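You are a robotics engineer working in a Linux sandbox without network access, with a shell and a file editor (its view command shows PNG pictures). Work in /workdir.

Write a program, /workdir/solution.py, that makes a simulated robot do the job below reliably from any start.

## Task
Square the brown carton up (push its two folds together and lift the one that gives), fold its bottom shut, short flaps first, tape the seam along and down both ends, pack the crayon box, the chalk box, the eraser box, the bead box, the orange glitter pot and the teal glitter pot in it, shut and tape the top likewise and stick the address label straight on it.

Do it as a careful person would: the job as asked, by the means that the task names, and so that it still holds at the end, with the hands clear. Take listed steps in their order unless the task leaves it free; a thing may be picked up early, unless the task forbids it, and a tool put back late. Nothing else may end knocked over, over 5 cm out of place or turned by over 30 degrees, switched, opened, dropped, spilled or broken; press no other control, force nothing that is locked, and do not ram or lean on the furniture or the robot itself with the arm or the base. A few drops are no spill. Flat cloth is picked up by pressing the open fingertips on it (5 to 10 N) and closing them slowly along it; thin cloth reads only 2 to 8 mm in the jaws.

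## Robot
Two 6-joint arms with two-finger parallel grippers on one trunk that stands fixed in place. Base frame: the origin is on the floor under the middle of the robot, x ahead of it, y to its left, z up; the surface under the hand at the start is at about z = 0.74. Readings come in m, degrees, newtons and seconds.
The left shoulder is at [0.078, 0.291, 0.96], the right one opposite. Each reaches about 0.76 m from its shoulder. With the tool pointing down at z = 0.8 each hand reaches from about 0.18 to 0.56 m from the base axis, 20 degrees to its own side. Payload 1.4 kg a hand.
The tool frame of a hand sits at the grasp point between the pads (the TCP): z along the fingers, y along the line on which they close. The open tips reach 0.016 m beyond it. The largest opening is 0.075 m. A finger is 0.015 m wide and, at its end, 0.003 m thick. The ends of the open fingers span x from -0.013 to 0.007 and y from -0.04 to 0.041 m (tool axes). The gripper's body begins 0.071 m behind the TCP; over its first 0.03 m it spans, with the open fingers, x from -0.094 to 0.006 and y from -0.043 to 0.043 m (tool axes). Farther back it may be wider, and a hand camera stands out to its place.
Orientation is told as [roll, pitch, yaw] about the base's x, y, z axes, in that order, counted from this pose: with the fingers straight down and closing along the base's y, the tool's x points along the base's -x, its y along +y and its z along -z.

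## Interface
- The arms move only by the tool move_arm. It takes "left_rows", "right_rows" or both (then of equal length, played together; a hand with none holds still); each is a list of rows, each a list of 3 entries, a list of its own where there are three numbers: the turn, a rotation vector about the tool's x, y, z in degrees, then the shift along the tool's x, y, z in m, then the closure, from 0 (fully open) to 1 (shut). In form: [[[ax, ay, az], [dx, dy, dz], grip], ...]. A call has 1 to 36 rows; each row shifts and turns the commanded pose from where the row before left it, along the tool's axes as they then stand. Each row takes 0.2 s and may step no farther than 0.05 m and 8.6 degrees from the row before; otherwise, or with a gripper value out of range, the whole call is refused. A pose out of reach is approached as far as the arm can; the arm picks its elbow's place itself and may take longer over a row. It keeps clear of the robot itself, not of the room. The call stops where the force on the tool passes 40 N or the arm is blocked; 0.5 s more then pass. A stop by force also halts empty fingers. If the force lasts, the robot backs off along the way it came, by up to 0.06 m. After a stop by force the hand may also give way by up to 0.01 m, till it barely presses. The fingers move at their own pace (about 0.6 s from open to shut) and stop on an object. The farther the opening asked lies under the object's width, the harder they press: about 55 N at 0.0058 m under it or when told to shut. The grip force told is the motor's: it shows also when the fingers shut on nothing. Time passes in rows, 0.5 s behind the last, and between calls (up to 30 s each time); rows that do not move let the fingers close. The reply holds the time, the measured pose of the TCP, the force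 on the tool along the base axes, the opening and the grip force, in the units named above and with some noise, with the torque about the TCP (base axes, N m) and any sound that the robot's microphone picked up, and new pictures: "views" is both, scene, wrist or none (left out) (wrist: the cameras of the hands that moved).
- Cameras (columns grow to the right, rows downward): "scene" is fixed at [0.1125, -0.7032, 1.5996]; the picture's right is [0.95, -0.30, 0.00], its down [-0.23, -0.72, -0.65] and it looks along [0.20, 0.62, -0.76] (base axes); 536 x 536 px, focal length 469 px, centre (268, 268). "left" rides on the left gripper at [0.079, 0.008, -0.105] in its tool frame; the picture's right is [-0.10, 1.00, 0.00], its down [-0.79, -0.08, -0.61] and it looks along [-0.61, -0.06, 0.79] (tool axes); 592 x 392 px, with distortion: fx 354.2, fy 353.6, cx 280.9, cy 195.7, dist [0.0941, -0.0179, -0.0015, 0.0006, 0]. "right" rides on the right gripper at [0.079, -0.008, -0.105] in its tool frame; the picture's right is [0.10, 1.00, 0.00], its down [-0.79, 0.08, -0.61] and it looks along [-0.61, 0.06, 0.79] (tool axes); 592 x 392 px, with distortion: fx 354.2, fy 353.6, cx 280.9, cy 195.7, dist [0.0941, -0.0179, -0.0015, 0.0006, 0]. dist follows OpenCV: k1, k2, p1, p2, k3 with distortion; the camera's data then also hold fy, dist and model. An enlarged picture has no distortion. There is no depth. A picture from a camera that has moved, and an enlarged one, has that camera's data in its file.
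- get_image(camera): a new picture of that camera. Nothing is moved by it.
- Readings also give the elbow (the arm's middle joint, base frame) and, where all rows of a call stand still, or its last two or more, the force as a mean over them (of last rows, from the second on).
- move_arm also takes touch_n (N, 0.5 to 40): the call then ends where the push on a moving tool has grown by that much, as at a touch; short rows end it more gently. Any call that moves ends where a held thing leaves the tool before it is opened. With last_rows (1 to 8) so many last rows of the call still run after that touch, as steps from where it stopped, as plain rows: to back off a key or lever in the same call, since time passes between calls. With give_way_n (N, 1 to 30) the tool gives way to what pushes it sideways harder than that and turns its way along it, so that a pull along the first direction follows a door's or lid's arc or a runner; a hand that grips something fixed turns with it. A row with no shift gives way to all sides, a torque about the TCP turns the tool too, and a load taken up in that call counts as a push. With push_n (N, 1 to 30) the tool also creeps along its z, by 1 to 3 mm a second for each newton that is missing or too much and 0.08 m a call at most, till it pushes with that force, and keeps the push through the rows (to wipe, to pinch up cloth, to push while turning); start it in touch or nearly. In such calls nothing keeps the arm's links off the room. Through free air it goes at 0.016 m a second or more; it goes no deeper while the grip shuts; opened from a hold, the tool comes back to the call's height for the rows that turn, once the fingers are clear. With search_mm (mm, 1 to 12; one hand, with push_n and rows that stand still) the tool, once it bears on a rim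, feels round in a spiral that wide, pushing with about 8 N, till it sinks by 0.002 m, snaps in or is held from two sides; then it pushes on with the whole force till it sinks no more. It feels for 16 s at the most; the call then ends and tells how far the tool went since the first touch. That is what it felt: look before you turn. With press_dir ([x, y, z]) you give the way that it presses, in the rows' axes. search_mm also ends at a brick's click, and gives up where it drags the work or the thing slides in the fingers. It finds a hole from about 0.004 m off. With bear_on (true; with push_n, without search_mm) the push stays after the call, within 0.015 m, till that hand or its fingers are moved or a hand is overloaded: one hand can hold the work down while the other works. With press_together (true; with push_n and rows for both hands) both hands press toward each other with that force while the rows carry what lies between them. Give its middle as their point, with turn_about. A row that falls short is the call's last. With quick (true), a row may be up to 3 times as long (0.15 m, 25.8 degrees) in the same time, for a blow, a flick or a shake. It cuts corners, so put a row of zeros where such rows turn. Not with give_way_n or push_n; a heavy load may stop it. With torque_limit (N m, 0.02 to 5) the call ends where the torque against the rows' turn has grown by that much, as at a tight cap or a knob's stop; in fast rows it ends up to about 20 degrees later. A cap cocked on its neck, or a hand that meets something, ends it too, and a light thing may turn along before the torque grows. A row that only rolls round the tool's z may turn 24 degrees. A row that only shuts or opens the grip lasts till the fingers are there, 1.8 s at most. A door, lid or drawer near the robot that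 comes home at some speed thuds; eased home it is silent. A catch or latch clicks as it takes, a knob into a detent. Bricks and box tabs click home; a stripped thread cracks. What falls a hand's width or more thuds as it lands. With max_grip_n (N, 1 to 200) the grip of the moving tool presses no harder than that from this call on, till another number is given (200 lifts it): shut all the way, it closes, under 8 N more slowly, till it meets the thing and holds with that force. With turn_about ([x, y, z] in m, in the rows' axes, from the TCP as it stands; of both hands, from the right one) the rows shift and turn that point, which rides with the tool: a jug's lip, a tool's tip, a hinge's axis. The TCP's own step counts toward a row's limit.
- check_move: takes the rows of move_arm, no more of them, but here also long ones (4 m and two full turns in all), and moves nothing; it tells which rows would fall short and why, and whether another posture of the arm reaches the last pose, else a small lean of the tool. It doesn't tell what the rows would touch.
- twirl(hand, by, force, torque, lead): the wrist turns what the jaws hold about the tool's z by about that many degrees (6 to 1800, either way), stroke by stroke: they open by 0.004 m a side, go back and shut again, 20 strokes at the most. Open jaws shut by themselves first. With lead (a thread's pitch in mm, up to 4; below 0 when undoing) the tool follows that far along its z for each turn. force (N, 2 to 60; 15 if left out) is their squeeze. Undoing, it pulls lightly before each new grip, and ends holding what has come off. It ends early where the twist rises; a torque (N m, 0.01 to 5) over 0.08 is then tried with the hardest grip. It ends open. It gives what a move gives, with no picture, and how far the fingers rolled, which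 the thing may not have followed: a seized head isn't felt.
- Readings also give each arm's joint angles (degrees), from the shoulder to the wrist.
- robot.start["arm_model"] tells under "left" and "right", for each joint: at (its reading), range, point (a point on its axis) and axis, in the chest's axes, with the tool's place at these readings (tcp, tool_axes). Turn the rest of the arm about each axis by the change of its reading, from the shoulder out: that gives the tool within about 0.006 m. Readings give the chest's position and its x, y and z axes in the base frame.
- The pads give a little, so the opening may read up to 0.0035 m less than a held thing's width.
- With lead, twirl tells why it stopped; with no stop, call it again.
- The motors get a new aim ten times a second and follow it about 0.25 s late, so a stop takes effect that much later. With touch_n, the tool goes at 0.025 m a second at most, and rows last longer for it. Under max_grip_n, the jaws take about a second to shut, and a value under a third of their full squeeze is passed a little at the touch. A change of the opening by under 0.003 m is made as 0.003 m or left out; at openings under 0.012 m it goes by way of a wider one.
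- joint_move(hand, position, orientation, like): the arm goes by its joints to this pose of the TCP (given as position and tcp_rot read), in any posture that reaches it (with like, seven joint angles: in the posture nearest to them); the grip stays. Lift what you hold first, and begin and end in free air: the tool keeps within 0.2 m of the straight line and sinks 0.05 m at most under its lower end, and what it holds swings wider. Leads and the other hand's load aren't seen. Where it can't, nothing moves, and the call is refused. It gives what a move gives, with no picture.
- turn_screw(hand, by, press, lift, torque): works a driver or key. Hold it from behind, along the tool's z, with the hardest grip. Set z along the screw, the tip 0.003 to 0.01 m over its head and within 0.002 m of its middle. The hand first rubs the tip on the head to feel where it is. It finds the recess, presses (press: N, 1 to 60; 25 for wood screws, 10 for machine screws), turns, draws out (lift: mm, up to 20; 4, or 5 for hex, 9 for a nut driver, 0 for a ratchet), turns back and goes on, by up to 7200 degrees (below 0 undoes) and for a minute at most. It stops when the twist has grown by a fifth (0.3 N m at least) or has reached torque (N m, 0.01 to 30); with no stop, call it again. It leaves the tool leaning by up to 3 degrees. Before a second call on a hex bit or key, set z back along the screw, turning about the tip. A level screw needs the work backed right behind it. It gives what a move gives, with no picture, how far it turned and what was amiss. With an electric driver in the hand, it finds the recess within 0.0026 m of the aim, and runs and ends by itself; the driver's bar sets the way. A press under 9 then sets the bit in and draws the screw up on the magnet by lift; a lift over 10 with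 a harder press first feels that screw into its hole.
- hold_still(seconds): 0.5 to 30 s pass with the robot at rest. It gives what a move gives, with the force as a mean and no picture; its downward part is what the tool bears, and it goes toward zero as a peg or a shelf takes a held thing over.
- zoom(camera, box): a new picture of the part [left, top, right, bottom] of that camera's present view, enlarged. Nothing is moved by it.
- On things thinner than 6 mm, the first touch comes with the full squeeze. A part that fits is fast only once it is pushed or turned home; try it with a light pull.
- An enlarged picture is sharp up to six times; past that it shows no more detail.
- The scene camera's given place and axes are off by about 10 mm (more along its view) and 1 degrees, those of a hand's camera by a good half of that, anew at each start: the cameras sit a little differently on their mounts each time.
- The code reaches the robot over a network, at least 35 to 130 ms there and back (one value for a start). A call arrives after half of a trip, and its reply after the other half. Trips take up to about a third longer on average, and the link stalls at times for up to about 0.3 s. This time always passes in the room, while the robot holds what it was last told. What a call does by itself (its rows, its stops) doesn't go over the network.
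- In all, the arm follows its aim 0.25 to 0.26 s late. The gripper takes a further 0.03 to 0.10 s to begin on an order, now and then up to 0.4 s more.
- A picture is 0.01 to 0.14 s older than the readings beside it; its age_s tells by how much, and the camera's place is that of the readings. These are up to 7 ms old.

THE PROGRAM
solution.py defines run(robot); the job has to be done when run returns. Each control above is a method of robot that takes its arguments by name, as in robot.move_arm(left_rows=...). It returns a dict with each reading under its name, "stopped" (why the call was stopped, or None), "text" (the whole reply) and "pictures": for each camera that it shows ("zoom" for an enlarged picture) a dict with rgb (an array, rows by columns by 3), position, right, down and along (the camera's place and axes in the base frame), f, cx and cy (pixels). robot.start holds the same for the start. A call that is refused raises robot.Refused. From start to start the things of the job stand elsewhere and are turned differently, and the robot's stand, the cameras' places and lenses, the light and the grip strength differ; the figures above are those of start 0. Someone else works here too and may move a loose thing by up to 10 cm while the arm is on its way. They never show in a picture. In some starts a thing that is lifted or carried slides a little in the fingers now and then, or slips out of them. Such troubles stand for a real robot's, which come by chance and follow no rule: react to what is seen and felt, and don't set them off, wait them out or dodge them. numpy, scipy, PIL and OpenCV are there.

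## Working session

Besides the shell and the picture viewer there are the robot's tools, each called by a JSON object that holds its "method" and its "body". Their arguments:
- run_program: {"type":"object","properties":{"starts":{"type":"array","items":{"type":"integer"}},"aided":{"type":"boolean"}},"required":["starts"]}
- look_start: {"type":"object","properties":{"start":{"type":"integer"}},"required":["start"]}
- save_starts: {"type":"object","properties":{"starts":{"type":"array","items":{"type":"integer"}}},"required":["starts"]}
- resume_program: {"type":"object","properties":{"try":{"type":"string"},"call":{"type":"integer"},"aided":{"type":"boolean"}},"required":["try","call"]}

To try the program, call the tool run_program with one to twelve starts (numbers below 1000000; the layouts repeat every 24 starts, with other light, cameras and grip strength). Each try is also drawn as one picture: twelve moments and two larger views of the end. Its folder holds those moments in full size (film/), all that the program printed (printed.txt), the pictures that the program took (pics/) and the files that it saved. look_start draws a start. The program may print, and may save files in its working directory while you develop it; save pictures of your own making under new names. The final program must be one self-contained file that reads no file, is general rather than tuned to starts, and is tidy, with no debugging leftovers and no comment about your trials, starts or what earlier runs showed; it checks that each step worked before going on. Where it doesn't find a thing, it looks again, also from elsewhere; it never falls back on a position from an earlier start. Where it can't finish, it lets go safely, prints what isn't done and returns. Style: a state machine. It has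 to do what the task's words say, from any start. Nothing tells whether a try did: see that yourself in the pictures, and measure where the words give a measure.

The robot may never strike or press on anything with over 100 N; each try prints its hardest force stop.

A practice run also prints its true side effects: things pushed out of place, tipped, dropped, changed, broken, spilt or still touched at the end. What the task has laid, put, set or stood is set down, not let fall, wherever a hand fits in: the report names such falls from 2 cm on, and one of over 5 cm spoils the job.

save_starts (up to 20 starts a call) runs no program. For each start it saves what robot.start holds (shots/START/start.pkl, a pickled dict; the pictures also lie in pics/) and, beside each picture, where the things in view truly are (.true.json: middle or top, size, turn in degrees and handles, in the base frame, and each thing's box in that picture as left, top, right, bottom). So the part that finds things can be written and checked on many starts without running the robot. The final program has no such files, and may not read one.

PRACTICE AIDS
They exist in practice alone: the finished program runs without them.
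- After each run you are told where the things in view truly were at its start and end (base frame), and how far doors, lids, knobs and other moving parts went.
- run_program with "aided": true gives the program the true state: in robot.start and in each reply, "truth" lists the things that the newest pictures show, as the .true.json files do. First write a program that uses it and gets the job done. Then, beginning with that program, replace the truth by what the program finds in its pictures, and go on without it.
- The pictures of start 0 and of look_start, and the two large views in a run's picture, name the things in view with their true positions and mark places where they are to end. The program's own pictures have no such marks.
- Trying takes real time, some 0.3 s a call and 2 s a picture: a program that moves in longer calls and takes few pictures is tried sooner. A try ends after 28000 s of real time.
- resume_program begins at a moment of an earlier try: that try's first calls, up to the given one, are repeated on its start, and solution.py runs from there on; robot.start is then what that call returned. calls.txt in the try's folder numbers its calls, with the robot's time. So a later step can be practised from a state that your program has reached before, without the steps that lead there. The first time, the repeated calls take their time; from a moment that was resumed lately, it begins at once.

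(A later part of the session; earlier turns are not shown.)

```bash
cd /workdir && cat dev/devlib.py dev/x45.py dev/b.sh dev/l.sh src/h_job.py
```

```text
# ======== development harness
import base64, pickle, time, traceback, zlib, inspect
np.set_printoptions(precision=3, suppress=True, linewidth=220)
LOG = open('log.txt', 'w')
def log(*a):
    print(*a, file=LOG, flush=True)
RESUME = None
class Spy:
    def __init__(self, robot, calls=0):
        self._r = robot; self.start = robot.start; self.Refused = robot.Refused; self.calls = calls; self.truth = {}; self.clock = robot.start.get('clock', 0); self.job = None; self.verbose = False; self.last = robot.start
        self.note(robot.start)
    def note(self, r):
        self.clock = r.get('clock', self.clock)
        for t in r.get('truth') or []:
            self.truth[t['name']] = dict(t, call=self.calls)
        if 'left_position' in r: self.last = r
    def __getattr__(self, name):
        f = getattr(self._r, name)
        def call(**k):
            r = f(**k); self.calls += 1; self.note(r)
            extra = [l for l in r['text'].split('\n') if name not in ('zoom', 'get_image') and not l.startswith(('left_', 'right_', 'chest', 'clock', 'left joints allow', 'right joints allow', 'truth'))]
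            if r['stopped'] or extra: log('  #%d t%.0f %s !!' % (self.calls, self.clock, name), r['stopped'] or '', ' ; '.join(extra)[:300])
            return r
        return call
SPY = None
def arms(tag='', hands=HANDS):
    b = SPY.job.body
    log('#%d t%.0f %s' % (SPY.calls, SPY.clock, tag), ' | '.join('%s %s e%s r%s f%s w%.0f' % (h[0], ints(1000 * b.arms[h].tip), ints(1000 * (b.arms[h].tip - b.arms[h].aimed @ TIP)), ints(rotvec(b.arms[h].pose.R @ b.arms[h].aimed.R.T)), ints(b.arms[h].felt), 1000*b.arms[h].width) for h in hands))
def ints(v):
    return '(' + ','.join('%d' % round(x) for x in v) + ')'
def carton_truth(tag=''):
    s = ''; T = SPY.truth
    for n, t in sorted(T.items(), key=lambda kv: kv[0].split()[::-1]):
        if n.startswith('brown carton') and 'now' in t and t['call'] == SPY.calls:
            w = n.split()[2:]; s += ' %s%s:%.0f' % (dict(back='K', front='F', left='L', right='R')[w[0]], w[1][0], t['now'])
    b = T.get('brown carton inside', {}); c = T.get('brown carton', {})
    log('   #%d %s' % (SPY.calls, tag), s, 'in', ints(1000 * vec(*b['top'])), b.get('yaw'), ('F %s tilt %s' % (ints(1000 * vec(*c['centre'])), c.get('tilt')) if c.get('call') == SPY.calls else ''))
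def snap(tag='', at=None, size=.25, cam='scene'):
    c = SPY.job.body.look(cam, at, size) if at is not None else SPY.job.body.look(cam)
    carton_truth(tag); keep(c, tag); return c
def keep(c, tag=''):
    cv2.imwrite('s%04d_%s.jpg' % (SPY.calls, str(tag).replace(' ', '_')), np.clip(c.rgb, 0, 255).astype(np.uint8)[..., ::-1], [1, 92])
def plain(o):
    return o
def checkpoint(state):
    job = SPY.job; r = job.body.robot; job.body.robot = None
    def pack(o):
        if isinstance(o, tuple) and hasattr(o, '_fields'): return ('__nt__', type(o).__name__, [pack(v) for v in o])
        if isinstance(o, dict): return {k: pack(v) for k, v in o.items()}
        if isinstance(o, list): return [pack(v) for v in o]
        if isinstance(o, tuple): return ('__t__', [pack(v) for v in o])
        if hasattr(o, '__dict__') and type(o).__name__ in globals(): return ('__o__', type(o).__name__, pack(o.__dict__))
        return o
    scene_rgb = job.body.scene.rgb; job.body.scene.rgb = np.zeros(scene_rgb.shape, np.uint8)
    open('ck_%04d_%s.pkl' % (SPY.calls, state), 'wb').write(zlib.compress(pickle.dumps((SPY.calls, state, pack(job), SPY.truth))))
    job.body.robot = r
    log('== %s #%d t%.0f wall %.0f' % (state, SPY.calls, SPY.clock, time.time() - T0))
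def unpack_state(o):
    if isinstance(o, dict): return {k: unpack_state(v) for k, v in o.items()}
    if isinstance(o, list): return [unpack_state(v) for v in o]
    if isinstance(o, tuple):
        if o[0] == '__nt__': return globals()[o[1]](*unpack_state(o[2]))
        if o[0] == '__t__': return tuple(unpack_state(o[1]))
        x = object.__new__(globals()[o[1]]); x.__dict__.update(unpack_state(o[2])); return x
    return o
def begin(robot):
    global SPY, T0
    T0 = time.time()
    if RESUME:
        calls, state, packed, truth = pickle.loads(zlib.decompress(base64.b64decode(RESUME)))
        SPY = Spy(robot, calls); job = unpack_state(packed); job.body.robot = SPY; SPY.truth = {**truth, **SPY.truth}
        job.body.left, job.body.right = job.body.arms['left'], job.body.arms['right']
        for a in job.body.arms.values():
            for k, v in dict(bias=np.zeros(6), force=np.zeros(3), presses_at=TIP, weight=0., weight_at=TIP).items(): a.__dict__.setdefault(k, v)
        if 'things' not in job.body.__dict__: job.body.things = {'card': job.body.obstacles['card']}
        if 'left_position' in robot.start: job.body.read(robot.start)
    else:
        SPY = Spy(robot); job = Job(SPY); state = 'find_carton'
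    SPY.job = job
    return job, state
def drive(job, state, until=()):
    while state and state not in until:
        checkpoint(state)
        state = getattr(job, state)()
    return state
def run(robot):
    job, state = begin(robot)
    try:
        experiment(job, job.body, state)
    except Exception:
        log(traceback.format_exc()); print('failed:', traceback.format_exc()[-120:])
    log('end #%d t%.0f wall %.0f' % (SPY.calls, SPY.clock, time.time() - T0))
def now(part):
    return SPY.truth['brown carton ' + part]['now']
def fresh(name):
    t = SPY.truth.get(name); return t is not None and t['call'] == SPY.calls
def tube_truth(guess, theta=None):
    """Fit the tube's centre frame (x A->C, y to top flaps, z front->back) to the truth of the newest picture."""
    L, S = .2135, .1535
    T = {n[13:]: t for n, t in SPY.truth.items() if n.startswith('brown carton') and t['call'] == SPY.calls and 'centre' in t}
    ths = [t['now'] if n.split()[0] != 'back' else 180 - t['now'] for n, t in T.items() if n.endswith('wall')]
    th = ths[0] if ths else theta
    d = vec(cos(th), 0, sin(th)); n_ = vec(sin(th), 0, -cos(th))
    walls = {'front': (-S / 2 * d, Z, .0465), 'back': (S / 2 * d, -Z, .0465), 'left': (-L / 2 * X, n_, .0425), 'right': (L / 2 * X, -n_, .0425)}
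    a, b, flaps = [], [], {}
    for n, t in T.items():
        w = n.split() or ['front', 'wall']; c, inw, h = walls[w[0]]
        if w[1] != 'wall':
            s = 1 if w[1] == 'top' else -1; f = t['now']; flaps[w[0][0].upper().replace('B', 'K') + w[1][0]] = f
            c = c + s * Y * (h + .0375 * cos(f)) + inw * .0375 * sin(f)
        a.append(c); b.append(t['centre'])
    a, b = np.array(a), np.array(b)
    at = lambda x: Pose(guess.p + x[:3], from_rotvec(x[3:]) @ guess.R)
    fit = least_squares(lambda x: np.r_[(at(x) @ a - b).ravel(), 1e-6 * x[3:]], np.zeros(6))
    P = at(fit.x); log('    tube', ints(1000 * P.p), 'yaw %.0f axis %s th %.0f n%d res %.1f' % (P.yaw, ints(100 * P.R[:, 1]), th, len(a), 1000 * np.abs(fit.fun).max()))
    return P, th, flaps
def true_carton(guess, tag='', size=.25):
    """snapshot + Carton (z toward the bottom flaps) from the truth"""
    snap(tag, guess.pose.p + .03 * Z, size)
    T, th, f = tube_truth(guess.pose @ Pose(np.zeros(3), rot(X, -90)), guess.corner)
    up = tuple(f.get(k + 'b', a) for k, a in zip('LRFK', guess.upper)); lo = tuple(f.get(k + 't', a) for k, a in zip('LRFK', guess.lower))
    return Carton(T @ Pose(np.zeros(3), rot(X, 90)), th, up, lo)
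def upright(C): return C._replace(pose=level(*C.pose.p, C.pose.yaw))
def gun_true():
    t=SPY.truth['red tape gun']; log('   gun',t['call'],t['centre'],t['yaw'],t['tilt']); return t
def experiment(job, body, state):
    def see(tag):
        arms(tag); C=job.C=body.things['carton']=upright(true_carton(job.C,tag)); return C
    def dbg(t): arms(t); true_carton(job.C,t)
    def gun(p): snap('gun',p,.25); t=gun_true(); return level(*t['centre'][:2],TABLE,t['yaw'])
    sq=lambda C,**k: C._replace(corner=90.,**k)
    body.things['feeder']=block(level(.6,-.406,TABLE,0),(-.08,-.065,0),(.065,.065,.08))
    W=standing(.49,0,-35)
    if state=='put':
        body.things['carton']=job.C
        job.home=level(.51,-.237,TABLE,-7)
        job.rest=gun_rest(body,[W.hull,job.C.hull,body.things['feeder']],lambda p:p[:,0]>.31)
        take_gun(body,job.home,AHEAD); lay_gun(body,job.rest); body.park('right'); job.rest=gun(job.rest.p)
        true_up(body,see('start'),W); body.park('left'); see('leaned'); checkpoint('leaned'); state='leaned'
    if state=='leaned':
        crease_far_flap(body,job.C); see('creased'); checkpoint('creased'); state='creased'
    if state=='creased':
        shut_flaps(body,sq(job.C),dbg); C=see('shut'); checkpoint('shut'); state='shut'
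        if C.upper[RIGHT]<80: return
    if state=='shut':
        take_gun(body,job.rest,REVERSED); checkpoint('held'); state='held'
    if state=='held':
        T=Taping(body,job.C); T.begin(); dbg('begun'); T.hold_down(job.C); dbg('hold'); T.finish(); dbg('cut')
        lay_gun(body,job.rest); body.move(left=[FREE,body.left.aimed.shifted(.04*Z)]); body.park('left','right'); see('taped'); checkpoint('taped')
#!/bin/bash
# usage: dev/b.sh experiment.py [checkpoint.pkl] ; builds solution.py with the dev harness
cd /workdir; cat src/*.py > tmp/lib.py; cat src/*.py dev/devlib.py "$1" > solution.py
if [ -n "$2" ]; then echo "RESUME = '$(base64 -w0 $2)'" >> solution.py; echo "resume: $2"; fi
python3 -m py_compile solution.py
#!/bin/bash
# show log of newest run and montage of its snapshots: dev/l.sh cols scale [glob...]
cd /workdir; d=$(dev/last.sh); cd $d; echo $d; python3 /workdir/dev/short.py log.txt
c=${1:-3}; s=${2:-0.7}; shift; shift
if [ $# -gt 0 ]; then f=$(for g in "$@"; do ls s*$g*.jpg; done); else f=$(ls s*.jpg); fi
rm -f /workdir/tmp/m.png; [ -n "$f" ] && python3 /workdir/dev/mont.py /workdir/tmp/m.png $c $s $f

# ---------------------------------------------------------------- the job

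class Job:
    """The state machine. Each state does one step, checks it and names the next state."""

    def __init__(self, robot):
        self.body = Body(robot)
        self.flat = None

    def find_carton(self):
        body = self.body
        body.move(left=0.0, right=0.0)
        body.park("left", "right")
        for name in ("scene", "left", "right"):
            if name != "scene":
                R = rot(Z, -25 * SIDE[name]) @ rot(Y, 10) @ DOWN
                body.travel(name, body.viewpoint(name, vec(.45, .05, TABLE), .42, R))
            camera = body.look(name)
            if name != "scene":
                body.park(name)
            flat = spot_flat(camera)
            if flat is not None:
                self.flat = facing_of_flat(body.look(name, flat.p) if name == "scene" else camera, flat)
            if self.flat is not None:
                return "calibrate"
        raise Trouble("the flat carton is not to be seen")

    def calibrate(self):
        body = self.body
        sightings = {}
        for hand, arm in body.arms.items():
            sightings[hand] = []
            for pose in calibration_poses(body, hand, self.flat, 11):
                body.travel(hand, pose)
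                body.wait(.5)
                camera = body.look(hand)
                edges = aligned_on_flat(camera, self.flat)
                if edges is not None:
                    sightings[hand].append(Sighting(arm.q - WIND_UP * arm.strain, camera, edges))
            body.park(hand)
        camera = body.look("scene", self.flat.p)
        edges = aligned_on_flat(camera, self.flat)
        scene = [] if edges is None else [Sighting(None, camera, edges)]
        self.flat, misfits = calibrate(body, self.flat, sightings, scene)
        log("calibrated", {h: len(s) for h, s in sightings.items()}, np.round(misfits, 1), self.flat.p, self.flat.yaw)
        return None
```

```bash
cd /workdir && sed -i 's/W=standing(.49,0,-35)/W=standing(.48,-.03,-40)/' dev/x45.py && dev/b.sh dev/x45.py runs/047_start14/ck_0135_put.pkl
```

```text
resume: runs/047_start14/ck_0135_put.pkl
```

{"method": "resume_program", "body": {"try": "047_start14", "call": 135, "aided": true}}

```text
start 14: the program ran to its end; ended at 401 s after 101 calls; force stops 0; side effects: mailing left bottom is still touched; mailing front bottom is still touched; picture: runs/069_start14/film.png
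truly, at the start (base frame, m): brown carton middle [0.458, 0.111, 0.742], turned -97.0 degrees; crayon box middle [0.397, 0.357, 0.75], turned -139.0 degrees; brown carton inside top [0.419, 0.116, 0.818], turned -97.0 degrees; chalk box middle [0.515, 0.395, 0.752], turned -133.0 degrees; eraser box middle [0.652, 0.281, 0.754], turned -88.0 degrees; bead box middle [0.668, 0.488, 0.755], turned 157.0 degrees; orange glitter pot middle [0.612, 0.379, 0.761], turned -89.0 degrees; teal glitter pot middle [0.458, 0.507, 0.761], turned 27.0 degrees; address label middle [0.58, -0.406, 0.815], turned -89.0 degrees; brown carton back bottom flap middle [0.357, -0.027, 0.751], turned to 0.0 degrees (shut 90.0, open 0.0); brown carton back wall middle [0.44, -0.037, 0.751], turned to 178.0 degrees (shut 90.0, open 0.0); brown carton front bottom flap middle [0.375, 0.122, 0.742], turned to 0.0 degrees (shut 90.0, open 0.0); brown carton left bottom flap middle [0.383, 0.151, 0.748], turned to 0.0 degrees (shut 90.0, open 0.0); brown carton left wall middle [0.462, 0.141, 0.748], turned to 2.0 degrees (shut 90.0, open 0.0); brown carton back top flap middle [0.523, -0.048, 0.751], turned to 0.0 degrees (shut 90.0, open 0.0); brown carton front top flap middle [0.542, 0.101, 0.742], turned to 0.0 degrees (shut 90.0, open 0.0)
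truly, at the end (base frame, m): brown carton middle [0.472, -0.041, 0.861], turned -57.0 degrees; crayon box middle [0.397, 0.357, 0.75], turned -139.0 degrees; chalk box middle [0.515, 0.395, 0.752], turned -133.0 degrees; eraser box middle [0.652, 0.281, 0.754], turned -88.0 degrees; bead box middle [0.668, 0.488, 0.755], turned 157.0 degrees; orange glitter pot middle [0.612, 0.379, 0.761], turned -89.0 degrees; teal glitter pot middle [0.458, 0.507, 0.761], turned 27.0 degrees; brown carton front bottom flap middle [0.469, -0.043, 0.945], turned to -4.2 degrees (shut 90.0, open 0.0); brown carton right bottom flap middle [0.573, -0.057, 0.906], turned to 86.7 degrees (shut 90.0, open 0.0); brown carton left bottom flap middle [0.499, 0.059, 0.904], turned to 89.6 degrees (shut 90.0, open 0.0); brown carton back bottom flap middle [0.574, 0.027, 0.93], turned to 52.6 degrees (shut 90.0, open 0.0); brown carton left wall middle [0.478, 0.091, 0.862], turned to 90.5 degrees (shut 90.0, open 0.0); brown carton right wall middle [0.594, -0.088, 0.862], turned to 90.5 degrees (shut 90.0, open 0.0); brown carton back wall middle [0.6, 0.044, 0.862], turned to 89.5 degrees (shut 90.0, open 0.0); brown carton left top flap middle [0.478, 0.092, 0.782], turned to -1.2 degrees (shut 90.0, open 0.0); leaflet middle [0.859, -0.026, 0.873], turned -79.0 degrees
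truly, parts that move: brown carton back bottom flap turns from 90 (shut) to 0 (open) degrees: 0 at the start, -10.4 to 90.3 on the way, 52.6 at the end; brown carton back wall turns from 90 (shut) to 0 (open) degrees: 178 at the start, 89.5 to 178 on the way, 89.5 at the end; brown carton front bottom flap turns from 90 (shut) to 0 (open) degrees: 0 at the start, -4.2 to 6.1 on the way, -4.2 at the end; brown carton left bottom flap turns from 90 (shut) to 0 (open) degrees: 0 at the start, 0 to 116.2 on the way, 89.6 at the end; brown carton left wall turns from 90 (shut) to 0 (open) degrees: 2 at the start, 2 to 92.2 on the way, 90.5 at the end; brown carton back top flap turns from 90 (shut) to 0 (open) degrees: 0 at the start, 0 to 1 on the way, 0.5 at the end; brown carton front top flap turns from 90 (shut) to 0 (open) degrees: 0 at the start, 0 to 0.2 on the way, 0.2 at the end; brown carton right wall turns from 90 (shut) to 0 (open) degrees: 85.4 at the start, 83.6 to 92.2 on the way, 90.5 at the end
```

```bash
cd /workdir && dev/l.sh 4 0.6
```

```text
/workdir/runs/069_start14
  gun rest [ 0.315 -0.495  0.74 ] 50 64 21
   #151 gun 
   gun 151 [0.314, -0.5, 0.769] 49.0 0
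#151 t258 start l (241,561,932) e(-1,-1,-2) r(-1,1,0) f(-1,0,-3) w40 | r (242,-560,928) e(0,1,-6) r(1,0,1) f(0,0,7) w50
   #152 start  tube (488,33,861) yaw -51 th 85
  hold right F (0.0, -36, 1) (22,37,37,21,5,18,44)
  cup [10. 70.] 19
  cup [10. 65.] 57
#165 t295 leaned l (243,563,934) e(1,1,0) r(0,0,-1) f(-2,0,-4) w50 | r (530,-73,978) e(0,-2,-6) r(0,0,0) f(-6,-2,5) w45
   #166 leaned  Kb:-10 Fb:-1 Lb:1 Rb:22 tube (492,-26,861) yaw -41 th 90
== leaned #166 t295 wall 94
  stance F (0.02, 24, -10) (20,13,22,26,23,19,12)
#177 t314 creased l (242,561,932) e(0,0,-2) r(0,0,-1) f(-2,0,-3) w50 | r (511,14,980) e(1,5,-8) r(-1,1,0) f(0,-2,4) w0
   #178 creased  Kb:-10 Fb:-1 Lb:1 Rb:64 tube (495,-30,861) yaw -41 th 89
== creased #178 t314 wall 115
  stance F (0.01, 21, -10) (19,19,20,19,19,17,14,13)
  stance N (0.01, 12, -5) (34,26,25,24,22,15,15,15)
  hold left L (-0.09, 64, -1) (50,41,38,28,34,17,17)
  hold left R (0.03, -32, 1) (29,41,41,42,43,45,48,51,53)
  attitude right (8,5,16,16,16,16,16,21,21,21,21,21) (13,73,-67)
#189 t330 near l (241,560,931) e(-1,-1,-3) r(-1,0,-1) f(-2,0,-3) w50 | r (440,23,904) e(-11,2,-2) r(1,3,1) f(2,1,-9) w0
   #190 near  Kb:-10 Fb:-1 Lb:98 Rb:78 tube (496,-30,861) yaw -40 th 88
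#194 t340 fork l (491,73,898) e(-3,0,-3) r(0,0,0) f(4,-2,-8) w34 | r (446,14,893) e(-5,-7,-14) r(-3,1,0) f(1,0,-3) w0
   #195 fork  Kb:-10 Fb:-1 Lb:116 Rb:79 tube (496,-30,861) yaw -40 th 88
#206 t355 toe l (491,72,898) e(-2,-1,-3) r(0,0,0) f(3,-2,-8) w35 | r (478,21,912) e(1,-1,7) r(0,-1,0) f(-1,-1,-5) w0
   #207 toe  Kb:-10 Fb:-1 Lb:116 Rb:103 tube (496,-31,861) yaw -40 th 88
#208 t357 foot l (485,93,950) e(3,0,-2) r(0,-1,0) f(-8,5,5) w35 | r (476,23,893) e(4,-4,-10) r(-1,0,0) f(0,2,-5) w0
   #209 foot  Kb:-10 Fb:-1 Lb:104 Rb:119 tube (495,-30,861) yaw -40 th 89
#211 t363 33 l (461,68,944) e(0,-1,-1) r(-1,1,0) f(-5,3,2) w2 | r (497,9,991) e(-1,3,-9) r(-1,1,0) f(0,-2,3) w0
   #212 33  Kb:32 Fb:-1 Lb:85 Rb:85 tube (495,-28,861) yaw -41 th 90
#214 t366 68 l (449,56,926) e(-1,0,2) r(-2,0,0) f(-8,3,0) w2 | r (497,9,991) e(-1,3,-8) r(-1,1,0) f(0,-2,3) w0
   #215 68  Kb:67 Fb:-1 Lb:88 Rb:88 tube (494,-27,863) yaw -41 th 90
#219 t378 pinned l (406,30,942) e(3,0,-3) r(0,0,0) f(-6,2,0) w20 | r (559,-40,917) e(-2,4,5) r(1,0,0) f(0,0,-15) w0
   #220 pinned  Kb:90 Fb:-1 Lb:90 Rb:90 tube (491,-26,861) yaw -40 th 90
#233 t398 both l (473,-8,911) e(1,3,1) r(0,0,0) f(1,-2,-19) w70 | r (550,-57,875) e(-11,-12,-36) r(-6,5,-2) f(0,-1,-8) w0
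   #234 both  Kb:58 Fb:-4 Lb:89 Rb:130 tube (535,3,861) yaw -57 th 92
#235 t401 shut l (471,-8,911) e(0,2,1) r(0,0,0) f(1,-2,-19) w70 | r (564,-43,963) e(2,2,11) r(0,-2,-1) f(-2,-1,0) w0
   #236 shut  Kb:53 Fb:-4 Lb:90 Rb:87 tube (536,1,861) yaw -57 th 90
== shut #236 t401 wall 249
end #236 t401 wall 249
```

View /workdir/tmp/m.png

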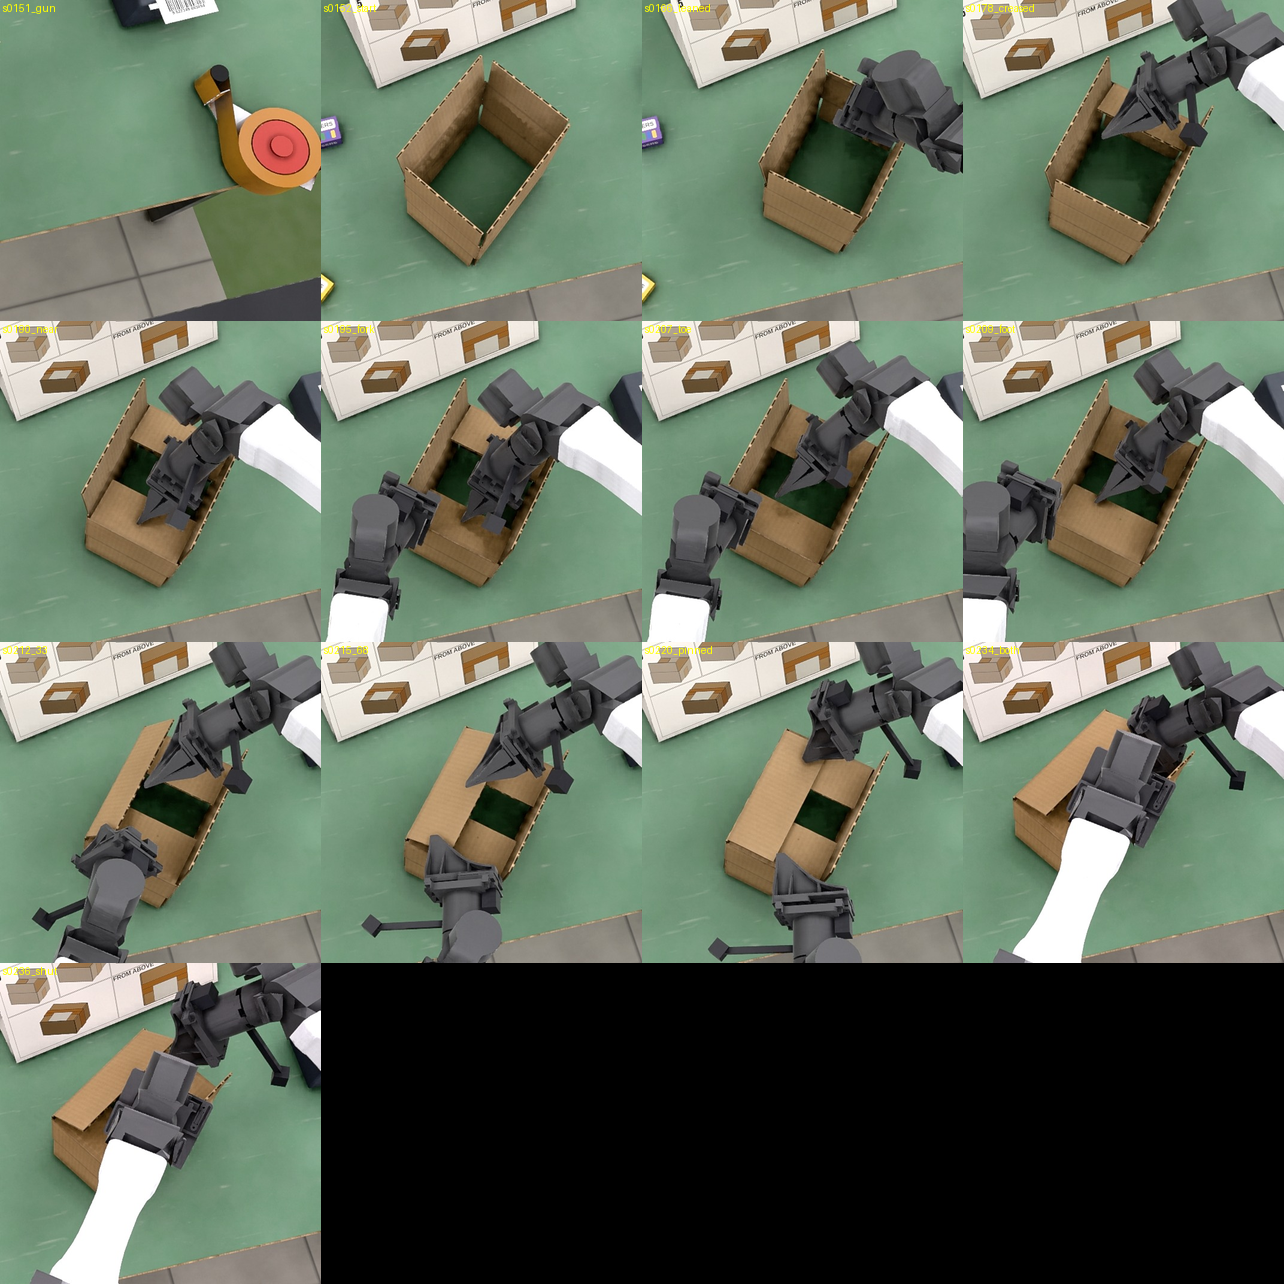

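```bash
cd /workdir && cat dev/fold.py | tail -70; cat dev/x42.py; python3 dev/short.py runs/063_start14/log.txt | tail -32
```

```text
    log('  stance', STANCES[k], ints(rooms[k]))
    return STANCES[k], ways[k]
def edge_force(C, side, angle):
    """Mostly downward, so that the table's friction holds the carton."""
    lean = np.clip(90 - angle, 0, 15)
    return min(3.0 / sin(max(angle, 0) + lean), 7) * (sin(lean) * C.hinge(side).R[:, 0] - cos(lean) * Z)
def cup(C, swing, tilt, width=.05, h=-.015, roll=0):
    """Open fingertips on the two walls that meet at the corner between the near and the right wall."""
    across = vec(cos(C.corner), sin(C.corner), 0)
    y = vec(-sin(swing), cos(swing), 0)
    b, a = np.linalg.solve(np.column_stack([across, -X])[:2], width * y[:2])
    middle = -LONG / 2 * X - SHORT / 2 * across + (a * X + b * across) / 2 - .006 * vec(cos(swing), sin(swing), 0)
    return tip_at(over(C, middle[0], middle[1], h), pointing(C.pose.yaw + swing, tilt, roll))
def first_short(body, C, S, dbg):
    keys = pinch_keys(C.upper[FAR], 0, 25, 50) + [Key(28, 28, .045, .045, True), clear_of(28)]; mark(body, C); F = -3.0 * Z
    hold, W = best_hold(body, 'right', FAR, keys, [C, C, S], holds(-.04, .04), partner=[body.left.angles(PARK['left'])])
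    q = body.right.angles(stack(W))
    opts = np.array([(sw, t) for sw in range(10, 46, 5) for t in range(30, 71, 5)], float)
    e1 = np.min([body.ease('left', stack([cup(S, *o) for o in opts]), [TABLE_TOP], partner=x, width=.05) for x in q[[3, 4]]], 0); k1 = (np.minimum(e1, 20) - .1 * abs(opts[:, 0] - 30)).argmax()
    e0 = body.easiest('left', [[drawn_back(cup(C, *o), d) for d in (.04, 0)] for o in opts], [TABLE_TOP], partner=q[1], width=.05); k0 = (np.minimum(e0, 15) - .1 * abs(opts - opts[k1]).sum(1)).argmax()
    log('cup', opts[k0], round(e0[k0]), opts[k1], round(e1[k1])); L0, L1 = cup(C, *opts[k0]), cup(S, *opts[k1])
    pinch(body, 'right', W); body.approach('left', L0, closure(.05), .04); body.move(left=L0, speed=.06)
    body.move([L1], [W[2]], speed=.05, spin=20)
    body.move(right=[(W[3], .5 * F), (W[4], .5 * F), (W[5], FREE)] + [closure(.045)] * 3 + [W[6]], speed=.08, spin=30)
def crease(body, C, side, dbg):
    mark(body, C); keys = (far_keys if side == FAR else near_keys)(C.upper[side], 115)
    _, W = best_stance(body, C, side, keys, [C.flap(s) for s in range(4) if s != side], body.left.q)
    body.right.presses_at = ARCH if side == FAR else BALL
    body.approach('right', W[0], 1, 0)
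    body.move(right=W[1], speed=.06)
    body.bear('right', [(P, edge_force(C, side, key[0])) for P, key in zip(W[2:], keys[2:])]); dbg('over')
    body.move(right=[(W[-2].shifted(.012 * Z), FREE), W[4], W[1].shifted(.012 * Z).toward(W[0], .5)], speed=.12)
def plan_first_long(body, C):
    keys = far_keys(C.upper[FAR], 96)[:-2] + [(90, .046, HEEL, 40), (96, .045, HEEL, 40), (97, .052, HEEL, 40)]
    stance, W = best_stance(body, C, FAR, keys, [C.flap(LEFT), C.flap(RIGHT)], None, lambda o: 4000 * o[0] - 2 * o[2])
    lift = [claw(C, FAR, stance, b, r, part, 40) for b, r, part in ((80, .05, HEEL), (45, FLAP, ARCH), (25, FLAP + .035, ARCH))]
    q = body.right.angles(stack([W[0], W[-2], W[-1], lift[-1]])); a = C.upper[LEFT]
    fork = pinch_keys(a, 15, 33, 50, 68) + [Key(68, 68, .02, .045, True), clear_of(68, .02)]
    hold, L = best_hold(body, 'left', LEFT, fork, [C], holds(-.09, -.07), q[[0, 2, 2, 2, 3, 3, 3, 3]])
    L += [astride(C, LEFT, (u,) + hold[1:], Key(0, 0, .035, r, True)) for u, r in ((-.084, .05), (-.073, .02), (-.068, -.008))]; log('  fork', body.ease('left', stack(L[-1:]), width=.035, partner=q[1]))
    return keys, W, lift, L
def first_long(body, C, dbg):
    mark(body, C); keys, W, lift, L = plan_first_long(body, C); body.right.presses_at = (TOE + HEEL) / 2
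    half = C.folded([LEFT], 68); shut = C.folded([LEFT], 90); ql = body.left.angles(stack(L)); up = [C.flap(RIGHT)]
    st = [(C.on_flap(LEFT, 68, .05, .06) + .03 * Z, up + [half.flap(LEFT)], []), (C.on_flap(LEFT, 68, .05, .06), up, [half.flap(LEFT)]), (C.on_flap(LEFT, 68, .05, .06), up, [half.flap(LEFT)]), (C.on_flap(LEFT, 90, .045, .06), up, [shut.flap(LEFT)])]
    R, room = body.orient('right', st, ql[[5, 5, 7, 7]]); log('pin', round(room))
    body.approach('right', W[0].shifted(.01 * Z), 1, 0)
    body.approach('left', L[0], closure(.035), 0); body.move([L[-3], (L[-2], -2 * Z), (L[-1], -5 * Z)], speed=.06); dbg('near held')
    body.move(right=[W[0], W[1]], speed=.06); body.bear('right', [(P, edge_force(C, FAR, key[0])) for P, key in zip(W[2:-1], keys[2:])]); dbg('toe')
    body.move([(L[1], FREE)], [(W[-1], -5 * Z)], speed=.08); dbg('foot')
    body.move(left=[1, 1, 1, 1, L[2], (L[3], -2 * Z)], speed=.05, spin=25)
    body.move(right=[(P, FREE) for P in lift], speed=.08, spin=25); dbg('33')
    return L, R, half
def pin_long(body, C, L, R, half, dbg):
    body.bear('left', [(L[4], -3 * Z), (L[5], -3 * Z)]); dbg('68')
    mark(body, half); body.right.presses_at = TIP
    body.approach('right', R[0], 1, 0); body.move(right=(R[1], -4 * Z), speed=.06); dbg('pin')
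    body.move(left=[(closure(.02), FREE)] * 2 + [L[7], drawn_back(L[7], .02)], speed=.08); dbg('pinned')
    body.move(right=[R[2], (R[3], -5 * Z), -10 * Z], speed=.06)
def plan_second_long(body, C):
    a = C.upper[RIGHT]; rest = 30
    _, W = best_hold(body, 'left', RIGHT, pinch_keys(a, 20, 45, 65) + [Key(35, 35, .03, .045, True), clear_of(35)], [C], holds(.05, .09))
    keys = [Key(rest, 0, .07, .1)] + [Key(b, 0, .07, r) for b, r in ((rest - 8, .056), (45, .055), (70, .048), (90, .041))]
    return W, keys, best_hold(body, 'left', RIGHT, keys, [C], holds(.03, .07))[1]
def second_long(body, C, dbg):
    mark(body, C); W, keys, S = plan_second_long(body, C)
    pinch(body, 'left', W); body.move(left=W[2:6] + [closure(.045)] * 3 + [W[6]], speed=.08, spin=30); dbg('leaned')
    mark(body, C.folded([RIGHT], 32)); body.approach('left', S[1].shifted(.04 * Z), closure(.07), 0)
    body.move([S[1]] + [(P, 4 * np.clip((k.angle - 35) / 35, 0, 1) * C.flap_frame(RIGHT, 1, k.angle).R[:, 0]) for P, k in zip(S[2:], keys[2:])] + [-12 * Z], speed=.06); dbg('both')
    body.move(right=[FREE, drawn_back(body.right.aimed, .05)], speed=.1)
def experiment(job, body, state):
    C=job.C; mark(body,C)
    def step(tag):
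        arms(tag); C=job.C=upright(true_carton(job.C,tag)); mark(body,C); checkpoint(tag); return C
    def dbg(t): arms(t); true_carton(job.C,t)
    sq=lambda C,**k: C._replace(corner=90.,**k)
    if state=='put':
        S=job.C=standing(.48,-.02,-55); first_short(body,C,S,dbg); C=step('leaned'); state='leaned'
    if state=='leaned':
        body.leave('left'); body.travel('left',Pose(vec(.27,.3,1.0),DOWN)); C=step('free'); state='free'
    if state=='free':
        crease(body,C,NEAR,dbg); C=step('near'); state='near'
        if C.upper[NEAR]<40: return
    if state=='near':
        job.plan=first_long(body,sq(C),dbg); checkpoint('33'); state='33'
    if state=='33':
        pin_long(body,sq(C),*job.plan,dbg); C=step('long'); state='long'
        if C.upper[LEFT]<70: return
    if state=='long':
        second_long(body,sq(C),dbg); C=step('shut'); state='shut'
#174 t303 bear (0,1,-3) (1,-2,-1) r (462,33,931) e(-2,2,3) r(0,-1,0) f(1,0,-6) w0
#175 t304 bear (0,0,-3) (0,-2,-1) r (465,32,920) e(3,-2,10) r(0,-2,0) f(-1,-1,-6) w0
#176 t305 bear (0,0,-3) (-1,-2,-1) r (465,31,915) e(2,-2,10) r(0,-2,0) f(-1,-2,-5) w0
#176 t305 toe l (504,87,894) e(-5,0,-6) r(0,2,0) f(3,-3,-7) w35 | r (465,31,915) e(2,-2,10) r(0,-2,0) f(-1,-2,-5) w0
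   #177 toe  Kb:-10 Fb:0 Lb:117 Rb:89 tube (480,-7,861) yaw -56 th 90
#178 t307 foot l (507,110,950) e(4,1,-2) r(1,-1,0) f(-4,3,3) w35 | r (463,34,911) e(4,-4,7) r(0,-2,0) f(0,2,-7) w0
   #179 foot  Kb:-10 Fb:0 Lb:89 Rb:95 tube (479,-7,861) yaw -56 th 91
#181 t313 33 l (475,92,943) e(-1,0,-2) r(-1,1,0) f(3,-2,-2) w2 | r (475,13,991) e(-4,2,-8) r(0,1,0) f(0,-2,3) w0
   #182 33  Kb:31 Fb:0 Lb:88 Rb:82 tube (480,-5,861) yaw -56 th 92
== 33 #182 t313 wall 40
#183 t314 bear (0,0,-3) (0,0,1) l (466,86,936) e(-1,0,-1) r(-1,1,0) f(-3,1,-1) w2
#184 t315 bear (0,0,-3) (-2,1,1) l (461,82,926) e(0,0,1) r(-1,0,0) f(-9,4,0) w2
#184 t315 68 l (461,82,926) e(0,0,1) r(-1,0,0) f(-9,4,0) w2 | r (475,13,991) e(-4,2,-8) r(0,1,0) f(0,-2,3) w0
   #185 68  Kb:67 Fb:-0 Lb:89 Rb:87 tube (480,-6,861) yaw -57 th 92
#189 t324 pin l (461,82,925) e(-1,1,0) r(0,0,0) f(-5,2,-1) w2 | r (536,-48,934) e(-6,-3,4) r(0,1,0) f(1,0,-3) w0
   #190 pin  Kb:68 Fb:-0 Lb:89 Rb:87 tube (480,-5,861) yaw -56 th 92
#191 t326 pinned l (410,68,941) e(0,-1,-4) r(0,0,0) f(-8,4,0) w20 | r (538,-47,933) e(-5,-2,3) r(0,0,0) f(1,0,-2) w0
   #192 pinned  Kb:68 Fb:-0 Lb:89 Rb:87 tube (480,-5,861) yaw -56 th 92
#193 t328 long l (410,69,941) e(0,0,-4) r(0,0,0) f(-7,4,0) w20 | r (535,-48,913) e(-8,-4,1) r(0,1,0) f(0,0,-7) w0
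   #194 long  Kb:90 Fb:-0 Lb:90 Rb:90 tube (479,-5,861) yaw -56 th 92
== long #194 t328 wall 67
  left R (0.09, -64, 1) (24,31,30,22,12,29,13)
  left R (0.07, -64, 1) (-4,10,15,16,16)
#200 t346 leaned l (412,54,978) e(4,-2,-3) r(0,-1,0) f(-3,4,1) w45 | r (537,-48,913) e(-5,-3,1) r(0,0,0) f(-1,-1,-7) w0
   #201 leaned  Kb:90 Fb:28 Lb:90 Rb:90 tube (480,-6,861) yaw -57 th 92
#205 t357 both l (440,44,919) e(1,-8,10) r(-2,-1,-1) f(3,-2,-15) w70 | r (537,-48,913) e(-5,-3,1) r(0,0,0) f(-1,-1,-7) w0
   #206 both  Kb:90 Fb:90 Lb:90 Rb:90 tube (480,-6,861) yaw -57 th 92
#207 t359 shut l (440,44,919) e(1,-8,10) r(-2,-1,-1) f(3,-2,-15) w70 | r (524,-48,958) e(2,-3,1) r(0,0,0) f(-3,-1,5) w0
   #208 shut  Kb:90 Fb:90 Lb:90 Rb:90 tube (480,-6,861) yaw -57 th 92
== shut #208 t359 wall 112
end #208 t359 wall 112
```

```bash
cd /workdir && cat dev/off.py dev/reach9.py; cat dev/sq2.py; cat dev/e28b.py
```

```text
import sys,json,glob,pickle; sys.path.insert(0,'/workdir/tmp')
from lib import *
np.set_printoptions(precision=3, suppress=True, linewidth=200)
class FakeRobot:
    def __init__(s,n=12): s.start=pickle.load(open('/workdir/shots/%d/start.pkl'%n,'rb'))
def fake_body():
    b=Body(FakeRobot())
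    for h,a in b.arms.items(): a.q=a.aim=a.angles(PARK[h])
    return b
def truth(n):
    T={}
    for f in sorted(glob.glob('/workdir/shots/%d/pics/*.true.json'%n)):
        j=json.load(open(f))
        for t in (j['things'] if isinstance(j,dict) else j): T[t['name']]=t
    return T
def log(*a): print(*a)
def ints(v): return '(' + ','.join('%d' % round(x) for x in v) + ')'
import lib; lib.log=log
def why(b,h,poses,obstacles=(),width=None):
    out=[]
    for P in poses:
        q=b.arms[h].angles(P); m,r=b.arms[h].balls(q[None],width); s='j%s:%.0f'%(ints(q),room_in_joints(q))
        if len(obstacles):
            d=np.array([distance_to(o,m[0])-r for o in obstacles]); k=np.unravel_index(d.argmin(),d.shape); s+=' o%d b%d %.0f'%(k[0],k[1],1000*d.min())
        out.append(s)
    print('   ',' | '.join(out))
import sys; sys.path.insert(0,'/workdir/dev')
from off import *
import lib, time; lib.ints=ints
b=fake_body()
class Stop(Exception): pass
def stop(*a): raise Stop
lib.press_flap=stop
for lower in (OPEN,SHUT):
  for x,y,yaw in ((.49,0,-35),(.48,-.03,-40)):
    C=standing(x,y,yaw,lower=lower); print(lower[0],x,y,yaw); t=time.time()
    try: shut_flaps(b,C._replace(upper=(0,50 if lower==OPEN else 0,0,0)))
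    except Stop: print('  %.0fs'%(time.time()-t))
LONG, SHORT = .2135, .1535
def square(job, body, snapit=True):
    F=job.flat; U=F.R[:,0]
    def finger(u,z,lean): return tip_at(F@vec(u,0,z),F.R@rot(Z,90)@rot(X,lean)@DOWN)
    def gap(): return norm(body.left.tip-body.right.tip)
    body.travel('left',finger(-.2,.12,-8),1); body.travel('right',finger(.2,.12,30),1)
    body.move(finger(-.192,.015,-8),finger(.197,.015,30)); body.settle('left','right')
    body.move([finger(-.192,.002,-8),finger(-.184,.003,-8)],[finger(.197,.002,30),finger(.183,.002,30)],speed=.04)
    body.move([18*U,18*U,18*U],[-18*U,finger(.178,.04,30),finger(.172,.06,30)],speed=.035); arms('gap %.3f'%gap())
    A=lambda th: -.184+.065*min(th-15,75)/75
    def C(th): return finger(A(th)+.004+LONG+.153*cos(th)+.002*sin(th),.002+.153*sin(th),np.interp(th,[0,90,135],[30,40,35]))
    steps=[(35,10),(45,6),(60,4),(75,3),(90,2),(105,2)]
    body.move([(finger(A(th),.004,-8-37*(th-15)/90),f*U) for th,f in steps],[(C(th),-f*U-3*Z*(th>70)) for th,f in steps],speed=.07); arms('105')
    a=A(90)
    body.move([(finger(a-.03,.02,-45),0*U),finger(a-.07,.07,-30),finger(a-.10,.15,-15)],-3.5*Z)
    body.move(right=[C(th) for th in (115,125,134)],speed=.08); arms('135',['right']); snap('135',F.p+.08*Z,.33)
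    E=C(134); body.move(right=[(E.shifted(.01*U+.03*Z),0*U),E.shifted(.06*U+.075*Z),E.shifted(.16*U+.09*Z)],speed=.1)
    return F@level(a+.004+LONG/2,0,.0787,0)
def pinch(K,bend,skew,side,u=0):
    d=cos(bend)*Y-sin(bend)*Z
    return K@Pose(-.048*d+u*X,axes(cos(skew)*d+sin(skew)*X,y=side*np.cross(X,d)))
def lift_path(K,E,bend,lean,ks):
    out=[]
    for k in ks:
        tilt=np.interp(k,[0,.7,1],[0,85,90]); yaw=wrap(heading(E.R[:,0])-K.yaw)*np.interp(k,[0,.3,.9],[0,0,1])
        p=K.p+np.interp(k,[0,.15,.9],[0,0,1])*(E.p-K.p); p[2]=np.interp(k,[0,.15,.35,.5,.7,.9,1],[K.p[2],.95,.985,.985,.955,.93,E.p[2]])
        out.append((Pose(p,rot(Z,yaw)@K.R@rot(X,-tilt)),np.interp(k,[0,.3,1],[bend,10,lean])))
    return out
def plan_pinch(body,hand,T,th,E,u=0):
    K=T@Pose(vec(.0768*cos(th),-.0465,.0768*sin(th)),np.eye(3)); EK=E@Pose(vec(.0768*cos(th),.0768*sin(th),.1678),rot(X,-90))
    opts=[(b,sk,sd,ln) for b in (15,25,35,45) for sk in range(-45,46,15) for sd in (1,-1) for ln in (-15,0,15)]
    ks=[0,.15,.35,.5,.7,.9,1]
    e=body.easiest(hand,[[pinch(K,b,sk,sd,u).shifted(-.06*K.R[:,1])]+[pinch(Q,bb,sk,sd,u) for Q,bb in lift_path(K,EK,b,ln,ks)] for b,sk,sd,ln in opts])
    score=np.minimum(e,10)*3-np.array([.5*b-.2*ln for b,sk,sd,ln in opts]); k=score.argmax()
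    return K,EK,opts[k],e[k]
def experiment(job, body, state):
    T=job.T; c=T.p
    snap('lying',c,.33); T,th,_=tube_truth(T)
    body.obstacles['tube']=block(T,(-.13,-.125,-.08),(.15,.125,.08))
    E=level(.40,0,TABLE,-20)
    K,EK,(b,sk,sd,ln),e=plan_pinch(body,'left',T,th,E,.02); log(b,sk,sd,ln,e)
    P=pinch(K,b,sk,sd,.02); V=K.R[:,1]
    body.travel('left',P.shifted(-.06*V+.06*Z),0); body.move(left=P.shifted(-.06*V-.008*Z)); body.settle('left')
    body.move(left=[P.shifted(-.005*Z),P,1,1,1,1],speed=.06); arms('shut')
    body.obstacles.pop('tube')
    body.move(left=[pinch(Q,bb,sk,sd,.02) for Q,bb in lift_path(K,EK,b,ln,[.15,.25,.35,.42,.5,.6,.7,.8,.9,1])],speed=.1,spin=30); body.settle('left'); arms('stood',['left']); snap('stood',c,.33); T,th,_=tube_truth(Pose(E.p+.12*Z,E.R@rot(X,-90)),th)
    job.T=T; job.th=th; checkpoint('stood')
    S=stand_frame(T); c=S.p+.14*Z
    S=S.shifted(S.R@vec(.0768*cos(th),.0768*(sin(th)-1),0))
    body.obstacles['tube']=block(S,(-.165,-.08,0),(.11,.08,.245))
    ang=[0,15,30,45,60,75,90,105,120,135,150,165]; H=hinge(S,90,'L')
    way=plan_fold(body,'right',H,ang,.055,-.025,[flap_block(hinge(S,90,k),0,.105) for k in 'FK'])
    body.travel('right',way[0].shifted(-.07*H.R[:,0]),1); body.settle('right')
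    for ks in ([0],[1,2],[3,4],[5,6],[7,8],[9,10,11]):
        body.move(right=[way[k] for k in ks],speed=.06); arms(ang[ks[-1]]); snap(ang[ks[-1]],c,.25); tube_truth(T,th)
    job.S=S; checkpoint('over')
    body.move(right=[way[k] for k in (10,9,8,7,6,5,4,3)]+[way[3].shifted(.05*Z-.03*H.R[:,0])],speed=.08)
    snap('off',c,.25); tube_truth(T,th); checkpoint('off')
```

```bash
cd /workdir && python3 - <<'E'
s=open('src/g2_flaps.py').read()
old=s[s.index("    start = carton.upper[RIGHT]\n"):s.index("    press_flap(body, carton, NEAR, toe_keys, toe)")]
new='''    keys = pinch_keys(carton.upper[RIGHT], 20, 45, 65) + [Key(35, 35, .03, .045, True), clear_of(35)]
    _, lean = best_hold(body, "left", RIGHT, keys, [one_down], holds(5, 9))
    keys = [Key(angle, 0, .07, radius) for angle, radius in ((22, .1), (20, .056), (45, .055), (70, .048), (90, .041))]
    _, span = best_hold(body, "left", RIGHT, keys, [one_down], holds(3, 7))
    pin = [carton.on_flap(LEFT, angle, radius, .06) for angle, radius in ((68, .05), (90, .042))]
    R = body.attitude("right", pin, [carton.flap(RIGHT), carton.flap(RIGHT, 1, 45)], [one_down.flap(LEFT)],
                      body.left.angles(stack([turn[5], turn[6], lean[1], lean[4], span[1], span[-1]])))

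'''
s=s.replace(old,new)
old=s[s.index('    body.approach("left", span[0]'):s.index('    body.move(left=-16 * Z)')]
new='''    body.approach("left", lean[0], closure(.045), 0)
    body.move(left=[lean[1], 1, 1, 1, 1] + lean[2:6] + [closure(.045)] * 3 + [lean[6]], speed=.08, spin=30); dbg("leaned")
    body.things["carton"] = one_down.folded([RIGHT], 32)
    body.approach("left", span[1].shifted(.04 * Z), closure(.07), 0)
    body.move(left=[span[1]] + [(pose, force * carton.flap_frame(RIGHT, 1, key.angle).R[:, 0])
                                for pose, key, force in zip(span[2:], keys[2:], (1, 4, 4))], speed=.06)
'''
s=s.replace(old,new)
open('src/g2_flaps.py','w').write(s)
E
cat src/*.py > tmp/lib.py; sed -i 's/((.49,0,-35),(.48,-.03,-40))/((.48,-.03,-40),(.46,-.03,-42),(.47,-.05,-42))/' dev/reach9.py; python3 dev/reach9.py
```

```text
0.0 0.48 -0.03 -40
  stance F (0.01, 18, -10) (23,20,21,21,21,17,17,18)
  stance N (0.01, 9, -5) (36,26,26,24,24,16,18,18)
  hold left L (-0.09, 64, -1) (19,29,27,25,32,17,17)
  hold left R (0.05, -40, 1) (51,61,61,35,18,45,42)
  hold left R (0.03, -28, 1) (25,35,39,44,47)
  attitude right (10,5,29,29,29,29,29,21,32,32,32,32,32,24) (13,73,-67)
  2s
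0.0 0.46 -0.03 -42
  stance F (0.0, 12, -10) (19,17,17,18,17,18,18,20)
  stance N (0.005, 9, 0) (36,28,28,26,23,17,18,16)
  hold left L (-0.09, 64, -1) (24,30,30,26,28,17,17)
  hold left R (0.05, -44, 1) (59,69,61,36,19,45,43)
  hold left R (0.03, -24, 1) (19,30,33,38,42)
  attitude right (16,7,16,16,16,16,16,16,20,20,20,20,20,18) (10,58,-81)
  2s
0.0 0.47 -0.05 -42
  stance F (0.005, 15, -10) (21,20,20,19,19,18,19,20)
  stance N (0.005, 6, -5) (34,24,23,21,20,16,16,16)
  hold left L (-0.09, 64, -1) (16,29,28,25,33,17,17)
  hold left R (0.05, -40, 1) (50,61,61,35,18,45,43)
  hold left R (0.03, -28, 1) (23,35,38,43,46)
  attitude right (15,8,16,16,16,16,16,16,20,20,20,20,20,20) (10,58,-81)
  2s
90.0 0.48 -0.03 -40
  stance F (0.0, 15, -10) (18,14,19,15,14,19,17,16)
  stance N (-0.005, 3, 0) (36,24,23,20,19,16,16,16)
  hold left L (-0.08, 60, -1) (17,21,21,16,17,2,-2)
  hold left R (0.05, -40, 1) (67,71,61,35,18,45,42)
  hold left R (0.03, -20, 1) (26,36,39,43,46)
  attitude right (19,7,20,20,20,20,14,9,22,22,22,22,17,10) (10,58,-81)
  2s
90.0 0.46 -0.03 -42
  stance F (0.0, 9, -10) (19,17,20,19,20,25,25,23)
  stance N (-0.015, 0, 5) (33,24,23,20,18,14,17,16)
  hold left L (-0.09, 48, -1) (22,24,13,6,4,-2,-2)
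  hold left R (0.05, -44, 1) (67,61,58,36,19,45,43)
  hold left R (0.03, -16, 1) (21,31,34,38,41)
  attitude right (11,8,17,17,17,17,17,17,17,17,17,17,17,17) (-15,85,-50)
  2s
90.0 0.47 -0.05 -42
  stance F (0.0, 12, -10) (19,17,20,17,17,24,22,21)
  stance N (-0.01, 3, 5) (35,26,25,23,21,16,18,16)
  hold left L (-0.07, 64, -1) (9,14,14,9,15,3,-3)
  hold left R (0.05, -40, 1) (67,72,61,35,18,45,43)
  hold left R (0.03, -20, 1) (25,35,38,42,45)
  attitude right (20,7,30,30,30,30,17,10,32,32,32,32,17,13) (10,58,-81)
  2s
```

```bash
cd /workdir && dev/b.sh dev/x45.py runs/069_start14/ck_0178_creased.pkl
```

```text
resume: runs/069_start14/ck_0178_creased.pkl
```

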